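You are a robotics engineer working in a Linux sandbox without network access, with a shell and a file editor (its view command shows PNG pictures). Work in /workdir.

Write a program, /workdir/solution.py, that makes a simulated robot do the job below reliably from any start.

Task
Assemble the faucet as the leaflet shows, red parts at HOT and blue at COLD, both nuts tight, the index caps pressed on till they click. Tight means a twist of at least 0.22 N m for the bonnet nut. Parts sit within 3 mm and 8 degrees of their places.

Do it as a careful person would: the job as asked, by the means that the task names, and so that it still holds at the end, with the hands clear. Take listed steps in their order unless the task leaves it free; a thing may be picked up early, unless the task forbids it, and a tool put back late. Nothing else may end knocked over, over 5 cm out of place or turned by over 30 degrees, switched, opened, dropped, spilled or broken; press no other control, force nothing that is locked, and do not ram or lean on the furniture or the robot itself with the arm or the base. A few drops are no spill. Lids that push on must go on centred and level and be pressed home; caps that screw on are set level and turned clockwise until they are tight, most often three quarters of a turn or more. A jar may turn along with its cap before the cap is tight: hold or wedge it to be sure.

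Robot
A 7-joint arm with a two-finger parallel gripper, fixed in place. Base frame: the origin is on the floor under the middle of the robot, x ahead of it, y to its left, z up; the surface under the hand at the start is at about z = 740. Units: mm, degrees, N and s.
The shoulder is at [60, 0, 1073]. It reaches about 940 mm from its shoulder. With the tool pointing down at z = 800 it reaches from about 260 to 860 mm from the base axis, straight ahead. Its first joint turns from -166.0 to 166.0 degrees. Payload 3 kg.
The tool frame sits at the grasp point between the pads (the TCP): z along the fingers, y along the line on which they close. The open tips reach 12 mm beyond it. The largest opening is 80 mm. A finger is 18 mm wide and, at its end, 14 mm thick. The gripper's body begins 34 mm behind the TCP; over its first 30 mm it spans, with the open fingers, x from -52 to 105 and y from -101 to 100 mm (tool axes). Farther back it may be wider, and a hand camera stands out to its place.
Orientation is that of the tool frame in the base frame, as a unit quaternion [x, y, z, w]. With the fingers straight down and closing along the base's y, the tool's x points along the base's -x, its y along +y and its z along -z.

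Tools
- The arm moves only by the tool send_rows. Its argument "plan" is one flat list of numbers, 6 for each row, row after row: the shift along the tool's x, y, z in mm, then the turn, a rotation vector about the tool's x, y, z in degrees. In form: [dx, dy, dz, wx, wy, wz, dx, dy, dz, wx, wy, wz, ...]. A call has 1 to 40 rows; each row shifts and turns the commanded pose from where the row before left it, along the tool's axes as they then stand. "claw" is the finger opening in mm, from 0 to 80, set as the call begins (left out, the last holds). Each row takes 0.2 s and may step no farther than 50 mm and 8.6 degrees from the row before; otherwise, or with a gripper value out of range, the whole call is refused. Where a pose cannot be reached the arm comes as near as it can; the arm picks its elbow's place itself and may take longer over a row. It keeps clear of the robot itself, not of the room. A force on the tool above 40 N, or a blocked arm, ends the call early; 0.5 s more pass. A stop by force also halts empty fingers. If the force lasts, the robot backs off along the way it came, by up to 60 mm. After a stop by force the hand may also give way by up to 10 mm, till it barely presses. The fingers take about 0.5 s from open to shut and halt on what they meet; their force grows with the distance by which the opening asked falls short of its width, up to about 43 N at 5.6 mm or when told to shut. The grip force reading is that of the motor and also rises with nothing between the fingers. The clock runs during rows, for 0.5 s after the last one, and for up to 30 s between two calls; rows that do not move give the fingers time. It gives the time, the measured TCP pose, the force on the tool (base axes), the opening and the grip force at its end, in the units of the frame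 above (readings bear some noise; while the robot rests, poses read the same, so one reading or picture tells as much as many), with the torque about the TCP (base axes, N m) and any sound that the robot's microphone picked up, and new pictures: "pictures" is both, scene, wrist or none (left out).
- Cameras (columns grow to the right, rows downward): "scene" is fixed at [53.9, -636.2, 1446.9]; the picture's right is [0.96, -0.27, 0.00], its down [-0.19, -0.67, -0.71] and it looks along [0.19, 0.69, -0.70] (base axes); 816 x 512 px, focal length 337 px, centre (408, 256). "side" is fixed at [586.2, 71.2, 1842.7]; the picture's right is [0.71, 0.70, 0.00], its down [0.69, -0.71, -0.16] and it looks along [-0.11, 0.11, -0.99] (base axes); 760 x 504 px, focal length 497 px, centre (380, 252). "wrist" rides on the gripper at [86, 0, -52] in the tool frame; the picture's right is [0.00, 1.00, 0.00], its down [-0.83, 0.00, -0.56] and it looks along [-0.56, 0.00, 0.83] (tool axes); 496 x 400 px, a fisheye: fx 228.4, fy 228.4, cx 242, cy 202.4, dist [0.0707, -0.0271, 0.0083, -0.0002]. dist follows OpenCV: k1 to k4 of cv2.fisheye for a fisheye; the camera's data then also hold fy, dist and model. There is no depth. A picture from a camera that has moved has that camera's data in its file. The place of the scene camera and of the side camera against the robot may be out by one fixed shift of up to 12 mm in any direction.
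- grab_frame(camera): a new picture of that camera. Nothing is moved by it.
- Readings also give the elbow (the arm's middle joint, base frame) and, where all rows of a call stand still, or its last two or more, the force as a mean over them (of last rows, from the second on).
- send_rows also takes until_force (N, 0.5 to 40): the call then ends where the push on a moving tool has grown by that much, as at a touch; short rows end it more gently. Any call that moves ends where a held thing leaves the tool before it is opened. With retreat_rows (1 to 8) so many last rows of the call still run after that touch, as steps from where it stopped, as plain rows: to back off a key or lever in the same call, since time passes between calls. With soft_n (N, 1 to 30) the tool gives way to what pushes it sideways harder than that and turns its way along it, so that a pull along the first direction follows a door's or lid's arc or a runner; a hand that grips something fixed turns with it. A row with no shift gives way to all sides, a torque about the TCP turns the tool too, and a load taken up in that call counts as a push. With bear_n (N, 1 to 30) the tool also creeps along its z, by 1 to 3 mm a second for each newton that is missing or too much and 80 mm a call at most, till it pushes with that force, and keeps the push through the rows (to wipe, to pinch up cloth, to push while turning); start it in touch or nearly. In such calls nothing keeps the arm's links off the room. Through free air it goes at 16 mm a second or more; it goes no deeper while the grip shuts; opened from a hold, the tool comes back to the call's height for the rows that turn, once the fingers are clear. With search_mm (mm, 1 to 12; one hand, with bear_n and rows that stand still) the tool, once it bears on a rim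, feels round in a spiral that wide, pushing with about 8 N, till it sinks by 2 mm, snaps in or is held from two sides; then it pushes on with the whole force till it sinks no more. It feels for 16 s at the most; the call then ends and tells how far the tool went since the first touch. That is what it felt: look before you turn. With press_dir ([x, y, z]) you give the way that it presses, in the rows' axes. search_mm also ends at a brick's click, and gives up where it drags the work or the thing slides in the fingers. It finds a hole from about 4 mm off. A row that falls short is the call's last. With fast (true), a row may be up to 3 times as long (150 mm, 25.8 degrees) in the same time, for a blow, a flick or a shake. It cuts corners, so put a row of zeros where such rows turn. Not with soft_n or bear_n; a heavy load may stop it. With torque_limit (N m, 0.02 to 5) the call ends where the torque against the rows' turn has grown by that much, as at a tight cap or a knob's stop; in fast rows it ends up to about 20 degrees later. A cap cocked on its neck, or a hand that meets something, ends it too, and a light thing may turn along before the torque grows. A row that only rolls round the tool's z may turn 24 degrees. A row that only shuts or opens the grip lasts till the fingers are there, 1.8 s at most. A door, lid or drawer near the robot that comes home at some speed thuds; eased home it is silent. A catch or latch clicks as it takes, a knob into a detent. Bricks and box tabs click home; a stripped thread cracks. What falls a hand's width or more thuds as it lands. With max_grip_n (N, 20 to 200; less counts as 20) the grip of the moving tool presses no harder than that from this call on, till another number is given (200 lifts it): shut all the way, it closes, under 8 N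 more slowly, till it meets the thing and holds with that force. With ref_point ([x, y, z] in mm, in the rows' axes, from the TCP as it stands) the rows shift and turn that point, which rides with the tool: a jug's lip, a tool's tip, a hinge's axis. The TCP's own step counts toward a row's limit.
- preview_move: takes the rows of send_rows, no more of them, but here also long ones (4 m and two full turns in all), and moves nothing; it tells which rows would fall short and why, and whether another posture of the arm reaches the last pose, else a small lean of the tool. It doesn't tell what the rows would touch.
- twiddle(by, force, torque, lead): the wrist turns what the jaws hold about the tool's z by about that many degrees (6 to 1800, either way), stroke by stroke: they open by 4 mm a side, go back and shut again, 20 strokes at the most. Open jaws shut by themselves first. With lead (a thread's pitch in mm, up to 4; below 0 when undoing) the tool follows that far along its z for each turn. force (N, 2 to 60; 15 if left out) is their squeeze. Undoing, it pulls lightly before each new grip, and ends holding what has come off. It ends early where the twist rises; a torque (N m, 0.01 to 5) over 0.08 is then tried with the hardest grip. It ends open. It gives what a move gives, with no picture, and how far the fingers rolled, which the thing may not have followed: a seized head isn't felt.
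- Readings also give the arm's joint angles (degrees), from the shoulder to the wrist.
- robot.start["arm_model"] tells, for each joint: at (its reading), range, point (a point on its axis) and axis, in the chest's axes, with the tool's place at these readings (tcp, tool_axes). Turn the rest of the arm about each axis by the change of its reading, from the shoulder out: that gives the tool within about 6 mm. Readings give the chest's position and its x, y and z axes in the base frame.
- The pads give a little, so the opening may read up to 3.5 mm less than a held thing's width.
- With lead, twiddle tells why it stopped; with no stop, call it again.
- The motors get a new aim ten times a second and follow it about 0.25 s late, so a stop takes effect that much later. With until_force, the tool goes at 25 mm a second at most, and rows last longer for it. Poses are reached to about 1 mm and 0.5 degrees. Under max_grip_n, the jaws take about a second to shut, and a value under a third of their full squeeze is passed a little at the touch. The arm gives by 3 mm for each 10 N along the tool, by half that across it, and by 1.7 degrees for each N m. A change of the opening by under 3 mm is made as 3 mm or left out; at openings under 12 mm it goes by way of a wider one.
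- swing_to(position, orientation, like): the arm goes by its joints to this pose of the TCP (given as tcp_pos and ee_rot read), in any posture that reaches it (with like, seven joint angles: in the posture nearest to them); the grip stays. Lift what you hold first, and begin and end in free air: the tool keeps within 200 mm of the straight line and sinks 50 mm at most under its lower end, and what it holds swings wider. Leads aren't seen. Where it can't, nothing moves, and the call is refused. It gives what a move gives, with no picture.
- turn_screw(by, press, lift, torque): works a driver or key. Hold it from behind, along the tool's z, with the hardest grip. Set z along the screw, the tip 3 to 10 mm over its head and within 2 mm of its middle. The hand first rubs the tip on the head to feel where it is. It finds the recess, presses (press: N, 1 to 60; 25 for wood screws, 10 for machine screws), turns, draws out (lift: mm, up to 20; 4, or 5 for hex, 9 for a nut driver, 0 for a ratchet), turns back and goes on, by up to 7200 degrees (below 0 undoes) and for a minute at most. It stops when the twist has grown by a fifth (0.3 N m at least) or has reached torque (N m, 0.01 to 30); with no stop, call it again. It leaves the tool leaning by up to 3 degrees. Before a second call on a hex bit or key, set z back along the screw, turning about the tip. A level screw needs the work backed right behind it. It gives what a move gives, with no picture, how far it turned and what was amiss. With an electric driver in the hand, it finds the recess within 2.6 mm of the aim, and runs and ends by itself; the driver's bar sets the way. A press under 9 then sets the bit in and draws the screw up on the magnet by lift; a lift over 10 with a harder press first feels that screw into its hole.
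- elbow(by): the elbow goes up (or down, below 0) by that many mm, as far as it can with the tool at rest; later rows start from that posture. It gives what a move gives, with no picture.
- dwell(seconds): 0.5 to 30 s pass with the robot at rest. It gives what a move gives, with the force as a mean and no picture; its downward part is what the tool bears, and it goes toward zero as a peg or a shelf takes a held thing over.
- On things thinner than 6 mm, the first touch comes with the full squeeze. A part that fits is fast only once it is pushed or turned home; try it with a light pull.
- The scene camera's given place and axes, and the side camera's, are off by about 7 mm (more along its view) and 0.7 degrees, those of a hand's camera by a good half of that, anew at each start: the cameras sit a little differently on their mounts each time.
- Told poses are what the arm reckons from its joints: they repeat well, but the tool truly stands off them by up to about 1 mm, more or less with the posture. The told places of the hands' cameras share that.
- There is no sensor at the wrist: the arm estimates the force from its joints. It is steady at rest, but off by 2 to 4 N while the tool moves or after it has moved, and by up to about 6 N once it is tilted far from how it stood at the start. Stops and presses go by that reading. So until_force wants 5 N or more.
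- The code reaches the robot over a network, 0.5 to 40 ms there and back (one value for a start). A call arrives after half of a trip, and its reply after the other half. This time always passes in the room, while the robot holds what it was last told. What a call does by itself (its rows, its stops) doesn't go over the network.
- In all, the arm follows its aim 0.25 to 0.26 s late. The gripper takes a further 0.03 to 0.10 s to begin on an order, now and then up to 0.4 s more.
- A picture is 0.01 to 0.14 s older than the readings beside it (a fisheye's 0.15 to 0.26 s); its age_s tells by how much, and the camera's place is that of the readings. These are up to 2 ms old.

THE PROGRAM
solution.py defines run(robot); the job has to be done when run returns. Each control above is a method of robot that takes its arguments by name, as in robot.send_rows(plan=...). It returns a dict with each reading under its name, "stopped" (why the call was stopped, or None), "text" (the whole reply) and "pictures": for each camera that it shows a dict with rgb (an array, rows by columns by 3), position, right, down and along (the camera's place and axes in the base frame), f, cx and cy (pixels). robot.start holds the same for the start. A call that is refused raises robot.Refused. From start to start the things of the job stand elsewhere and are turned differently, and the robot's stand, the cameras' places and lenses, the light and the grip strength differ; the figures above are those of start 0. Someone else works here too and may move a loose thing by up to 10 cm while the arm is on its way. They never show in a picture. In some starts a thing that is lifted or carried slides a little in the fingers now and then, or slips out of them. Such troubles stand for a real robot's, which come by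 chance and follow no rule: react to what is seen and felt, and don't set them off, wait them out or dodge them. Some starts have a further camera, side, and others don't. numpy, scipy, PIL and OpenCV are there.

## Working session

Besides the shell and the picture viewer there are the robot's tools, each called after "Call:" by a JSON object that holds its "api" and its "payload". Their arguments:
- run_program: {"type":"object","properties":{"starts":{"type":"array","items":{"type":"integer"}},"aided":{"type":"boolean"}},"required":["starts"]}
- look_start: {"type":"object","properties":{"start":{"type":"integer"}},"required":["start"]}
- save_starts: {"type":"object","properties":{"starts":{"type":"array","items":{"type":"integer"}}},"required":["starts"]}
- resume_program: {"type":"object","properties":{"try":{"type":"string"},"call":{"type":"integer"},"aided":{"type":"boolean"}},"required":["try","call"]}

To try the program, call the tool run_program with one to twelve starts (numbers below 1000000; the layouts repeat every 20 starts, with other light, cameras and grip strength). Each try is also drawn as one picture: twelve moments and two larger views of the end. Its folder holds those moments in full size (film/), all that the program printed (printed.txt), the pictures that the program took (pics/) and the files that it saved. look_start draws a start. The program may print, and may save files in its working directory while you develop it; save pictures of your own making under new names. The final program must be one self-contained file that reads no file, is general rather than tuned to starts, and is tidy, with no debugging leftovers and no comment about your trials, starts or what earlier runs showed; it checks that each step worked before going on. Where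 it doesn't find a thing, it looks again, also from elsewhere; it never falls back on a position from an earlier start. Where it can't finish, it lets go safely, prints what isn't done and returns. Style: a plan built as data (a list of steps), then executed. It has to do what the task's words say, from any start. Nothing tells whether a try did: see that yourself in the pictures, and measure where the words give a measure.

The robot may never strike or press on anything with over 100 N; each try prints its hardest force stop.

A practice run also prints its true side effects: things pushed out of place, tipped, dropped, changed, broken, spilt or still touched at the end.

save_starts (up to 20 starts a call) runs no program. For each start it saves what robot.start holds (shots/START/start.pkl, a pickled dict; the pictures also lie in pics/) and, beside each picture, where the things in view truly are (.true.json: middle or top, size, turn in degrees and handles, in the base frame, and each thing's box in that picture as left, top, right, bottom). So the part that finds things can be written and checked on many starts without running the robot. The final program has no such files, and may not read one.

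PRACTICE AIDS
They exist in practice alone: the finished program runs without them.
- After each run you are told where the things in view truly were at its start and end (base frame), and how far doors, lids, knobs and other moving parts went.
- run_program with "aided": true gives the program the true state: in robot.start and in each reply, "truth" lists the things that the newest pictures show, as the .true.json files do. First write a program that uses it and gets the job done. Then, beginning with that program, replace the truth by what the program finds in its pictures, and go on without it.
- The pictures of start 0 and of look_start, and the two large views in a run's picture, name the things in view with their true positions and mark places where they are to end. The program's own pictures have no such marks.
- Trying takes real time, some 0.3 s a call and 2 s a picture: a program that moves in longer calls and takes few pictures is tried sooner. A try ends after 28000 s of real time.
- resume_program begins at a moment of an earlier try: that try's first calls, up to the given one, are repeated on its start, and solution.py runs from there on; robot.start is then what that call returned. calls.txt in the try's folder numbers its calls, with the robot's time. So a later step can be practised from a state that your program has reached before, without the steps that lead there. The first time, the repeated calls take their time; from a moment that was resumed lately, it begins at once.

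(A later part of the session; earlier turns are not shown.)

View /workdir/dev/v.png

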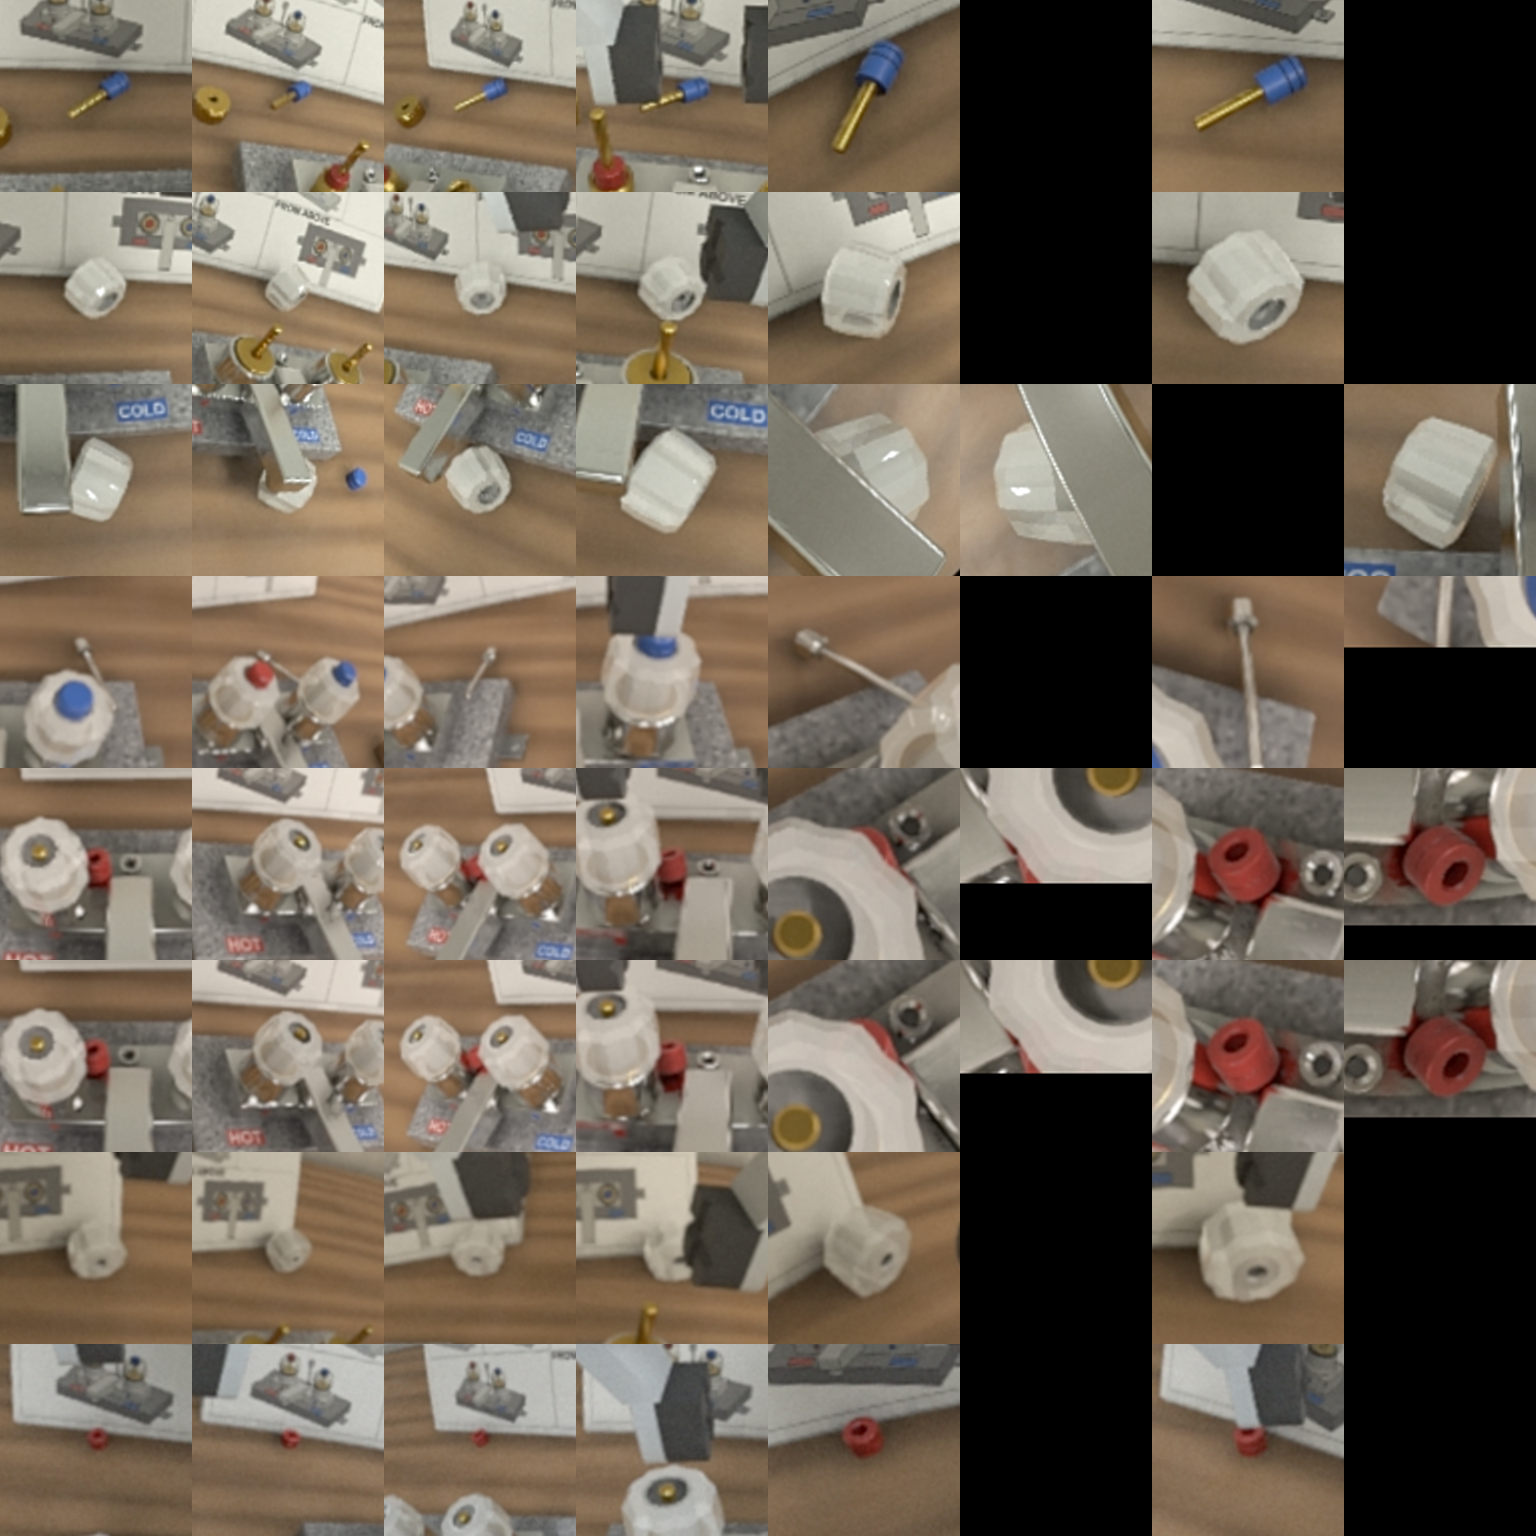

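```bash
cd /workdir/dev; wc -l src/*.py
```

```text
  130 src/a_head.py
  144 src/b_view.py
  257 src/c_shapes.py
   97 src/d_faucet.py
   59 src/e_scene.py
  148 src/f_arm.py
  248 src/g_bench.py
  186 src/h_work.py
  183 src/i_job.py
 1452 total
```

```bash
cd /workdir/dev; cat src/g_bench.py src/h_work.py
```

```text
# ---------------------------------------------------------------- looking and moving at the bench

YAWS = range(0, 360, 10)
LOOK_HEIGHT = TABLE + 192  # of the camera, for a close look; the fingertips then clear the finished faucet
SURVEY_HEIGHT = TABLE + 340
CROSSING_HEIGHT = TABLE + 115  # of the TCP, at the least; the fingertips then clear any loose part


class Bench:
    """What is known of the table, and the arm's safe ways over it."""

    def __init__(self, robot, parts):
        self.arm = Arm(robot)
        self.mount, self.wood = np.zeros(6), None
        self.faucet = self.leaflet = self.hot_side = self.block = None
        self.fixtures = np.zeros((0, 3))
        self.wanted = list(parts)  # the kinds that are not fitted yet
        self.loose, self.fitted = [], []
        self.barred = []  # poses that the arm failed to get to
        self.first_views = []  # of the bare faucet

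    def obstacles(self, without=None):
        things = self.loose + self.fitted + [self.block]
        return np.vstack([self.fixtures] + [thing.points() for thing in things if thing not in (None, without, self.arm.held)])

    def may_reach(self, pose):
        return within_reach(pose) and TWISTS[0] <= twist(pose) <= TWISTS[1] and not any(
            np.linalg.norm(pose.motion_to(other)) < 25 for other in self.barred)

    def roomiest(self, ways, opening, thing=None, least=4.0):
        """Of the ways (lists of poses), the one with ample room that needs the least turning; or None.

        `thing` is gripped at a way's first pose and taken along.
        """
        points, now, rated = self.obstacles(thing), twist(self.arm.aim), []
        for way in ways:
            if not all(map(self.may_reach, way)) or clearance(points, way[0], opening) < least:
                continue
            gap = min(clearance(points, pose, opening) for pose in way)
            loads = [Thing(thing.kind, pose @ way[0].inverse() @ thing.pose) for pose in way[1:] if thing]
            if gap >= least and all(load.gap(points) > min(thing.gap(points), 0) - 2 for load in loads):
                rated.append((min(gap, 16) - 0.005 * abs(twist(way[0]) - now) - awkwardness(way[0]), way))
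        return best_of(rated)

    def way_to(self, goal):
        """Poses to pass on the way: up, across by the lowest and shortest clear route, and down."""
        arm, points = self.arm, self.obstacles()

        def clear(pose):
            return within_reach(pose) and clearance(points, pose, arm.opening) > 10 and not (
                arm.held and Thing(arm.held.kind, pose @ arm.hold).gap(points) < 10)

        if not len(points):
            return [goal]
        for rise, radius in sorted(product(range(0, 330, 30), (900, 740, 640, 540)), key=lambda way: way[0] - way[1] / 4):
            up, over = (pose.at_z(max(pose.p[2], CROSSING_HEIGHT + rise)) for pose in (arm.aim, goal))
            way = [up, drawn_in(up, radius), drawn_in(over, radius), over]
            if all(clear(pose) for a, b in zip(way, way[1:]) for pose in between(a, b, 20, 10)):
                return way + [goal]
        return None

    def right_posture(self):
        """Go high over the table and bring back the elbow, which drifts aside as the arm moves about."""
        arm, side = self.arm, azimuth(self.arm.aim.p)
        high = Pose(at_height(SHOULDER + 480 * heading(side), SURVEY_HEIGHT), hand_axes(side + np.mean(TWISTS)))
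        way = self.way_to(high)
        if not (way and arm.move(*way)):
            arm.move(arm.aim.at_z(SURVEY_HEIGHT - 80))
        arm.swing_to(high)

    def travel(self, goal, **options):
        if abs(self.arm.upper_arm_roll) > 50 and not self.arm.held:
            self.right_posture()
        way = self.way_to(goal)
        if not (way and self.arm.move(*way, **options)):
            self.barred.append(goal)
            raise Failed("the arm was stopped on its way" if way else "there is no clear way for the hand")

    def look(self):
        return View(self.arm.picture(), self.arm.opening, self.mount, self.wood)

    def look_from(self, pose, **options):
        self.travel(pose, **options)
        view = self.look()
        self.arm.settle()
        return view

    def camera_at(self, point, yaw):
        axes = hand_axes(yaw)
        return Pose(point - axes @ (CAMERA_AT + CAMERA_AXES @ self.mount[:3]), axes)

    def over_table(self, x, y, z, yaw=0.0):
        """The pose that puts the camera over a place given in the faucet's frame."""
        return drawn_in(self.camera_at(at_height(self.faucet.out([x, y, 0]), z), bearing(self.faucet.R[:, 0]) + yaw), 770)

    def in_sight(self, eye, thing):
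        """Whether nothing else stands between the eye and the thing."""
        line = np.linspace(thing.hub, eye, 40)[4:]
        return cKDTree(line).query(self.obstacles(thing))[0].min() > thing.kind.radius / 2 + 4

    def look_at(self, thing, offsets=(0, 86, 150), yaws=YAWS):
        """A close view of the thing, with the camera set back by the first offset that will do; or None."""
        for offset, radius, rise in product(offsets, (900, 780), (0, 60)):
            above = at_height(thing.hub, LOOK_HEIGHT + rise)
            poses = (drawn_in(self.camera_at(above - offset * heading(yaw), yaw), radius) for yaw in yaws)
            way = self.roomiest(([pose] for pose in poses if self.in_sight(pose.out(CAMERA_AT), thing)), 80, least=12)
            if way:
                return self.look_from(way[0])
        return None

    def look_round(self, thing):
        """Slanting views of the thing from two sides, as far as there is room for them."""
        views = [self.look_at(thing, (130, 86))]
        across = [yaw for yaw in YAWS if 60 < abs(wrap(yaw - hand_yaw(self.arm.aim.R))) < 120]
        return list(filter(None, views + [self.look_at(thing, (130, 86), across)]))

    def find_faucet(self):
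        """Spot the faucet, from the start pose or on a sweep round the robot, and confirm it from above."""
        arm = self.arm
        found = spot_faucet(View(arm.robot.start["pictures"]["wrist"], arm.robot.start["opening"], self.mount))
        arm.move(arm.aim.at_z(max(arm.aim.p[2], SURVEY_HEIGHT - 20)), claw=80)
        for sweep in (None, 20, 60, -25, 100, -65, 0, 40, 80):
            if sweep is not None:
                place = at_height(SHOULDER + 450 * heading(sweep), SURVEY_HEIGHT + 20)
                found = spot_faucet(self.look_from(Pose(place, hand_axes(sweep))))
            if found:
                self.faucet = found
                view = self.look_from(self.over_table(-110, 0, SURVEY_HEIGHT))
                found = spot_faucet(view)
            if found:
                self.faucet, self.wood = found, view.wood
                return view
        raise Failed("the faucet is nowhere to be seen")

    def map_table(self):
        """Find the faucet, calibrate the camera on it, and find the leaflet and the loose parts."""
        wide = [self.find_faucet()]
        wide += [self.look_from(self.over_table(-170, y, z)) for y, z in
                 ((300, SURVEY_HEIGHT), (-300, SURVEY_HEIGHT), (0, SURVEY_HEIGHT - 80))]
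        self.note_fixtures(wide)
        close = {1: [], -1: []}
        for side, yaw in ((1, -45), (-1, 5), (1, 135), (-1, 185)):
            neck = at_height(self.faucet.out([0, side * NECK_Y, 0]), LOOK_HEIGHT)
            close[side].append(self.look_from(self.camera_at(neck, azimuth(neck) + yaw)))
        self.first_views = wide + close[1] + close[-1]
        for _ in range(2):
            self.mount = calibrate(self.first_views, self.faucet)
            self.faucet = measure_necks(self.faucet, close)
        self.hot_side = read_labels(self.first_views, self.faucet)
        self.note_fixtures(wide)
        self.note_parts(wide)
        for round_ in (1, 2):
            if len(self.loose) < len(self.wanted):
                self.survey(round_)

    def note_fixtures(self, views):
        self.leaflet = spot_leaflet(views, self.faucet)
        self.fixtures = np.vstack([faucet_points(self.faucet)] + ([leaflet_points(self.leaflet)] if self.leaflet else []))

    def off_slab(self, points):
        """How far the points lie outside the slab's outline."""
        return np.max(np.abs(self.faucet.into(points)[..., :2]) - SLAB_HALF, -1)

    def table_grid(self):
        """Points over the whole table, and which of them lie clear of the slab and the leaflet."""
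        grid = plane_grid(Pose(at_height(self.faucet.out([30, 0, 0]), TABLE), self.faucet.R), (300, 570), 3)
        free = self.off_slab(grid) > 0
        if self.leaflet:
            free &= (np.abs(self.leaflet.into(grid)[..., :2] - [96, 0]) > (104, 218)).any(-1)
        return grid, free

    def note_parts(self, views):
        """Note the parts that the views show; those that they miss stay noted where they were."""
        found = find_standing(views, *self.table_grid(), self.wanted)
        self.loose = sorted(sift(found + self.loose, self.wanted), key=lambda thing: np.linalg.norm(thing.pose.p - self.faucet.p))
        for thing in self.loose:
            if thing.kind is ROD:
                self.block = Thing(ROD_BLOCK, thing.pose.at_z(TABLE))

    def survey(self, round_):
        """Look the table over again, from other places in each round."""
        x, shift, yaw = ((-170, 0, 0), (-40, 60, 60), (-200, -60, 0))[round_ % 3]
        views = [self.look_from(self.over_table(x, y + shift, SURVEY_HEIGHT, yaw)) for y in (300, 0, -300)]
        self.note_parts(views)
        return views

    def suspects(self, views, kind):
        """Guesses at a fallen part: where its material shows on the table and no known part explains that."""
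        grid, free = self.table_grid()
        likely = cv2.GaussianBlur(blend(views, grid + kind.radius * UP, kind.shade), (0, 0), kind.radius / 6)
        if kind.shade == "grey":
            likely *= on_wood(views, grid, kind)
        guesses = [Thing(kind, Pose(grid[cell]), fallen=True) for cell in peaks(likely, 15, 0.15) if free[cell]]
        return [guess for guess in guesses if all(thing.gap([guess.hub]) > 10 for thing in self.loose)][:4]

    def measure(self, thing):
        """Look at the thing on the table from close by, and note where and how it rests. False where it is not there."""
        kind = thing.kind
        for _ in range(3):
            view = self.off_slab(thing.hub) > 0 and self.look_at(thing)
            seen = view and identify([view], kind, at_height(thing.hub, TABLE))
            if not seen:
                return False
            moved, thing.pose = np.linalg.norm((seen.hub - thing.hub)[:2]), seen.pose
            if moved < 7:
                break
        if thing.fallen or not thing.upright:
            seen = identify([view] + self.look_round(thing), kind, at_height(thing.hub, TABLE))
            thing.pose = (seen or thing).pose
        if seen and kind is ROD and thing.upright:
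            self.block = Thing(ROD_BLOCK, thing.pose.at_z(TABLE))
            thing.pose = align([view] + self.look_round(thing), ROD, thing.pose, ROD.tipping(8))[0]
        return bool(seen)

    def search_faucet(self, kind):
        """A part that fell on the faucet or near it, found by what is new since the first views; or None."""
        views = [self.look_from(before.tool) for before in self.first_views]
        for view, before in zip(views, self.first_views):
            view.keep_new(before, self.loose + self.fitted)
        cells = plane_grid(self.faucet, (220, 240), 4)[:, :, None] + np.arange(-24, 105, 4)[:, None] * UP
        likely = gaussian_filter(blend(views, cells, kind.shade), kind.radius / 8)
        for column in peaks(likely.max(2), 15, 0.25)[:3]:
            hub = cells[column][likely[column].argmax()]
            lodged = self.off_slab(hub) < kind.extent and identify_askew(views, kind, hub)
            beside = Thing(kind, Pose(at_height(hub, TABLE)), fallen=True)
            if lodged or self.measure(beside):
                return lodged or beside
        return None

    def guesses(self, kind):
        """Where a part may be: where it was noted, and then wherever survey after survey points to."""
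        yield from [thing for thing in self.loose if thing.kind is kind][:1]
        for round_ in range(4):
            views = self.survey(round_)
            yield from [thing for thing in self.loose if thing.kind is kind] + self.suspects(views, kind)
            yield Thing(kind, self.faucet)

    def find(self, kind):
        """A loose thing of this kind, measured from close by."""
        for guess in self.guesses(kind):
            thing = guess if self.measure(guess) else None
            self.loose = [other for other in self.loose if other is not guess]
            if self.off_slab(guess.hub) < kind.extent and not (thing and thing.upright):
                thing = self.search_faucet(kind) or thing
            if thing:
                self.loose.insert(0, thing)
                return thing
        raise Missing(f"no {kind.name} is to be seen")
# ---------------------------------------------------------------- handling the parts

@dataclass
class Grip:
    """How a thing is taken: where along its axis, and at which opening."""
    level: float
    span: float

    def pose(self, thing, yaw, lean):
        """The hand's pose for taking the resting thing so."""
        axes = hand_axes(yaw, lean)
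        pose = Pose(thing.pose.out([0, 0, self.level]) - 6 * axes[:, 2], axes)
        tips = pose.out([[-9, 0, 12], [9, 0, 12]])[:, 2].min()
        return pose.shifted(max(thing.points()[:, 2].min() + (2.5 if thing.lying else 5) - tips, 0) * UP)


def standing_grips(thing):
    """Grips on a standing thing, each with a group of poses to take it from; the best first."""
    kind = thing.kind
    grip = Grip(kind.grip - 6 if thing.upright else kind.hub, kind.width)
    groups = [[grip.pose(thing, yaw, lean) for yaw, lean in product(YAWS, {slant, -slant})]
              for slant in ((0, 15, 25, 35, 45) if thing.upright else (45, 35, 25, 0))]
    for group in groups:
        yield grip, group
    for group in groups[:3] if kind.wall and thing.upright else ():
        aside = (kind.width - kind.wall) / 2
        yield Grip(grip.level, kind.wall), [pose.shifted(side * aside * pose.R[:, 1]) for pose in group for side in (-1, 1)]


def lying_grips(thing):
    """Likewise the grips that can stand a thing up from its side."""
    kind, along = thing.kind, bearing(thing.pose.R[:, 2])
    grip = Grip(max(kind.hub, kind.grip - 10), kind.width)
    for lean in (45, 35, -25, 20, -10, 0):
        yield grip, [grip.pose(thing, along + (180 if lean < 0 else 0), lean)]


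def skew(thing, yaw):
    """The angle by which the pads of a hand at this yaw are out of line with the thing's axis."""
    return np.degrees(np.arcsin(min(abs(heading(yaw + 90) @ thing.pose.R[:, 2]), 1)))


def rough_grips(thing):
    """Grips that can at least move a fallen thing: across its axis or by its ends, at last with the very fingertips."""
    kind = thing.kind
    grips = [(Grip(level, 2 * kind.radius_at(level)), 0) for level in (kind.hub, kind.height - 6, kind.height / 2)]
    grips += [(Grip(kind.height / 2, kind.height), 90)] * (kind.height + PLAY < 80)
    for (short, slack), (grip, angle) in product(((0, 6), (0, 20), (kind.radius / 4, 20), (kind.radius / 2, 20)), grips):
        yaws = [yaw for yaw in YAWS if abs(skew(thing, yaw) - angle) < slack]
        yield grip, [grip.pose(thing, yaw, lean).moved(np.array([aside, 0, -short, 0, 0, 0]))
                     for yaw, lean, aside in product(yaws, range(-45, 46, 15), (0, -4, 4) if short else (0,))]


def rising(pose, top):
    """Poses from this one straight up to the height `top`."""
    return [pose.at_z(z) for z in np.linspace(pose.p[2], top, 5)]


class Handler(Bench):
    """Takes loose parts up and sets them down."""

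    picked_at = None  # the hand's pose when it took the part that it holds

    def come_down(self, thing, hover, goal, span):
        """Bring the open hand over the thing, see that it is still there, and go down to the goal's height."""
        arm, kind = self.arm, thing.kind
        view = self.look_from(hover, claw=span + PLAY)
        if self.in_sight(view.camera.p, thing) and align([view], kind, thing.pose, sideways(3))[1] < 0.05:
            raise Failed(f"the {kind.name} is no longer where it was")
        if arm.lower(goal.p[2], step=4) and arm.lower(goal.p[2]):
            self.barred.append(goal)
            arm.move(arm.aim.at_z(hover.p[2]))
            raise Failed(f"the hand met something on its way down to the {kind.name}")

    def has_slid(self, view):
        """Whether the view shows the held thing shifted in the fingers; its new pose is then noted."""
        hold = slid(view, self.arm.held.kind, self.arm.hold)
        self.arm.hold = hold or self.arm.hold
        return bool(hold)

    def pick(self, thing):
        """Grip the thing and lift it clear. False where the hand has no room for that."""
        arm, top = self.arm, thing.points()[:, 2].max() + 32
        fallen = thing.lying or self.off_slab(thing.hub) < 0
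        grips = lying_grips(thing) if thing.lying else standing_grips(thing)
        for grip, poses in chain(grips, rough_grips(thing) if fallen else ()):
            way = self.roomiest((rising(pose, top) for pose in poses), grip.span + PLAY, thing, 2 if fallen else 4)
            if way:
                self.come_down(thing, way[-1], way[0], grip.span)
                self.picked_at = way[0]
                arm.take(thing, grip.level, grip.span)
                arm.lift(45)
                if thing.upright and self.has_slid(self.look()):
                    arm.lower(way[0].p[2])
                    self.let_go(top + 30)
                    raise Failed(f"the {thing.kind.name} slid in the fingers and was put back")
                return True
        return False

    def draw_out(self, thing):
        """Reach in low, take a hemmed-in thing with the fingertips, and slide it into the open."""
        grip, _ = next(standing_grips(thing) if thing.upright else rough_grips(thing))
        arm, span, heights = self.arm, grip.span, thing.points()[:, 2]

        def ways(short, pull):
            for yaw, lean in product(range(0, 360, 3), (-30, 35, 42, 48)):
                out = np.sign(lean) * heading(yaw)
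                inner = grip.pose(thing, yaw, lean).shifted(short * out)
                if skew(thing, yaw) < 20 and self.faucet.into(thing.hub + pull * out)[0] > FRONT_LIMIT:
                    way = [inner.shifted(back * out) for back in range(0, pull + 1, 10)]
                    yield way[:-1] + rising(way[-1], heights.max() + 45)

        reaches = ((0, 4), (span / 7, 4), (span / 3.6, 4), (span / 3.6, -8))
        way = first(self.roomiest(ways(short, pull), span + PLAY, thing, least)
                    for (short, least), pull in product(reaches, (80, 40)))
        if way is None:
            raise Failed(f"there is no room to grip the {thing.kind.name}")
        inner, outer, hover = way[0], way[-5], way[-1]
        self.come_down(thing, hover, outer, span)
        try:
            if not (arm.move(inner, step=4, until_force=6) or arm.move(inner, step=2, until_force=6)):
                self.barred.append(inner)
                raise Failed(f"the hand met something on its way in to the {thing.kind.name}")
            arm.take(thing, grip.level, span)
            arm.move(inner.shifted(1.5 * UP), outer.shifted(1.5 * UP), step=6)
            arm.lower(outer.p[2] - (heights.min() - TABLE) - 1)
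        finally:
            arm.open(span + PLAY)
            arm.move(outer, hover, step=15)

    def let_go(self, top):
        """Open the fingers and rise to the height `top`."""
        self.arm.open(self.arm.span + PLAY)
        self.arm.move(self.arm.aim.at_z(top), step=20)

    def free_spots(self):
        """Spots on the table in the middle of the arm's reach, the roomy and near ones first."""
        middle = Pose(at_height(self.faucet.out([-50, 0, 0]), TABLE), self.faucet.R)
        spots = plane_grid(middle, (140, 420), 20).reshape(-1, 3)
        gaps = cKDTree(self.obstacles()[:, :2]).query(spots[:, :2])[0] - self.arm.held.kind.radius
        stretch = np.abs(np.linalg.norm((spots - SHOULDER)[:, :2], axis=1) - 520)
        order = np.argsort(np.linalg.norm(spots - self.arm.pose.p, axis=1) + 6 * np.maximum(stretch, 60) - 8 * np.minimum(gaps, 80))
        return spots[order][gaps[order] > 10][:40:4]

    def set_down(self):
        """Put the held thing on a free spot: upright if the hand can lean that far, else flat.

        If flat, then with room for the grip that stands it up. Where no spot is free, it goes back where it was.
        """
        arm, kind, opening = self.arm, self.arm.held.kind, self.arm.span + PLAY

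        def resting(yaw, lean):
            """The hand's pose that has the thing's hub over the origin and its lowest point on that level."""
            load = Thing(kind, Pose(np.zeros(3), hand_axes(yaw, lean)) @ arm.hold)
            return Pose(-at_height(load.hub, load.points()[:, 2].min()), hand_axes(yaw, lean))

        def miss(lean):
            tilt = (resting(0, lean) @ arm.hold).tilt
            stands = kind is not ROD and tilt < 0.7 * np.degrees(np.arctan2(kind.radius, kind.height / 2))
            return (tilt if stands else 90 + abs(tilt - 90)) + 0.01 * abs(lean)

        def ways(lean, regrip, spot):
            for yaw in YAWS:
                pose = resting(yaw, lean).shifted(spot)
                _, next_poses = next(lying_grips(Thing(kind, pose @ arm.hold)))
                yield rising(pose, CROSSING_HEIGHT) + (next_poses if regrip and miss(lean) >= 90 else [])

        leans = [lean for lean in range(-60, 61, 5) if headroom(resting(0, lean).shifted(TABLE * UP), opening) > 3]
        choices = product(sorted(leans, key=miss), (True, False), self.free_spots())
        way = first(self.roomiest(ways(*choice), opening) for choice in choices)
        goal = way[0] if way else self.picked_at
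        self.travel(goal.shifted(30 * UP))
        arm.lower(goal.p[2] - 6)
        self.let_go(CROSSING_HEIGHT)

    def fetch(self, kind):
        """Have a part of this kind upright in the upright hand; the rod may be held at a slant."""
        for _ in range(5):
            thing = self.find(kind)
            if not self.pick(thing):
                self.draw_out(thing)
            elif self.arm.span == kind.width and self.arm.hold.tilt > (125 if kind is ROD else 176):
                return
            else:
                self.set_down()
        raise Failed(f"the {kind.name} cannot be gripped straight")
```

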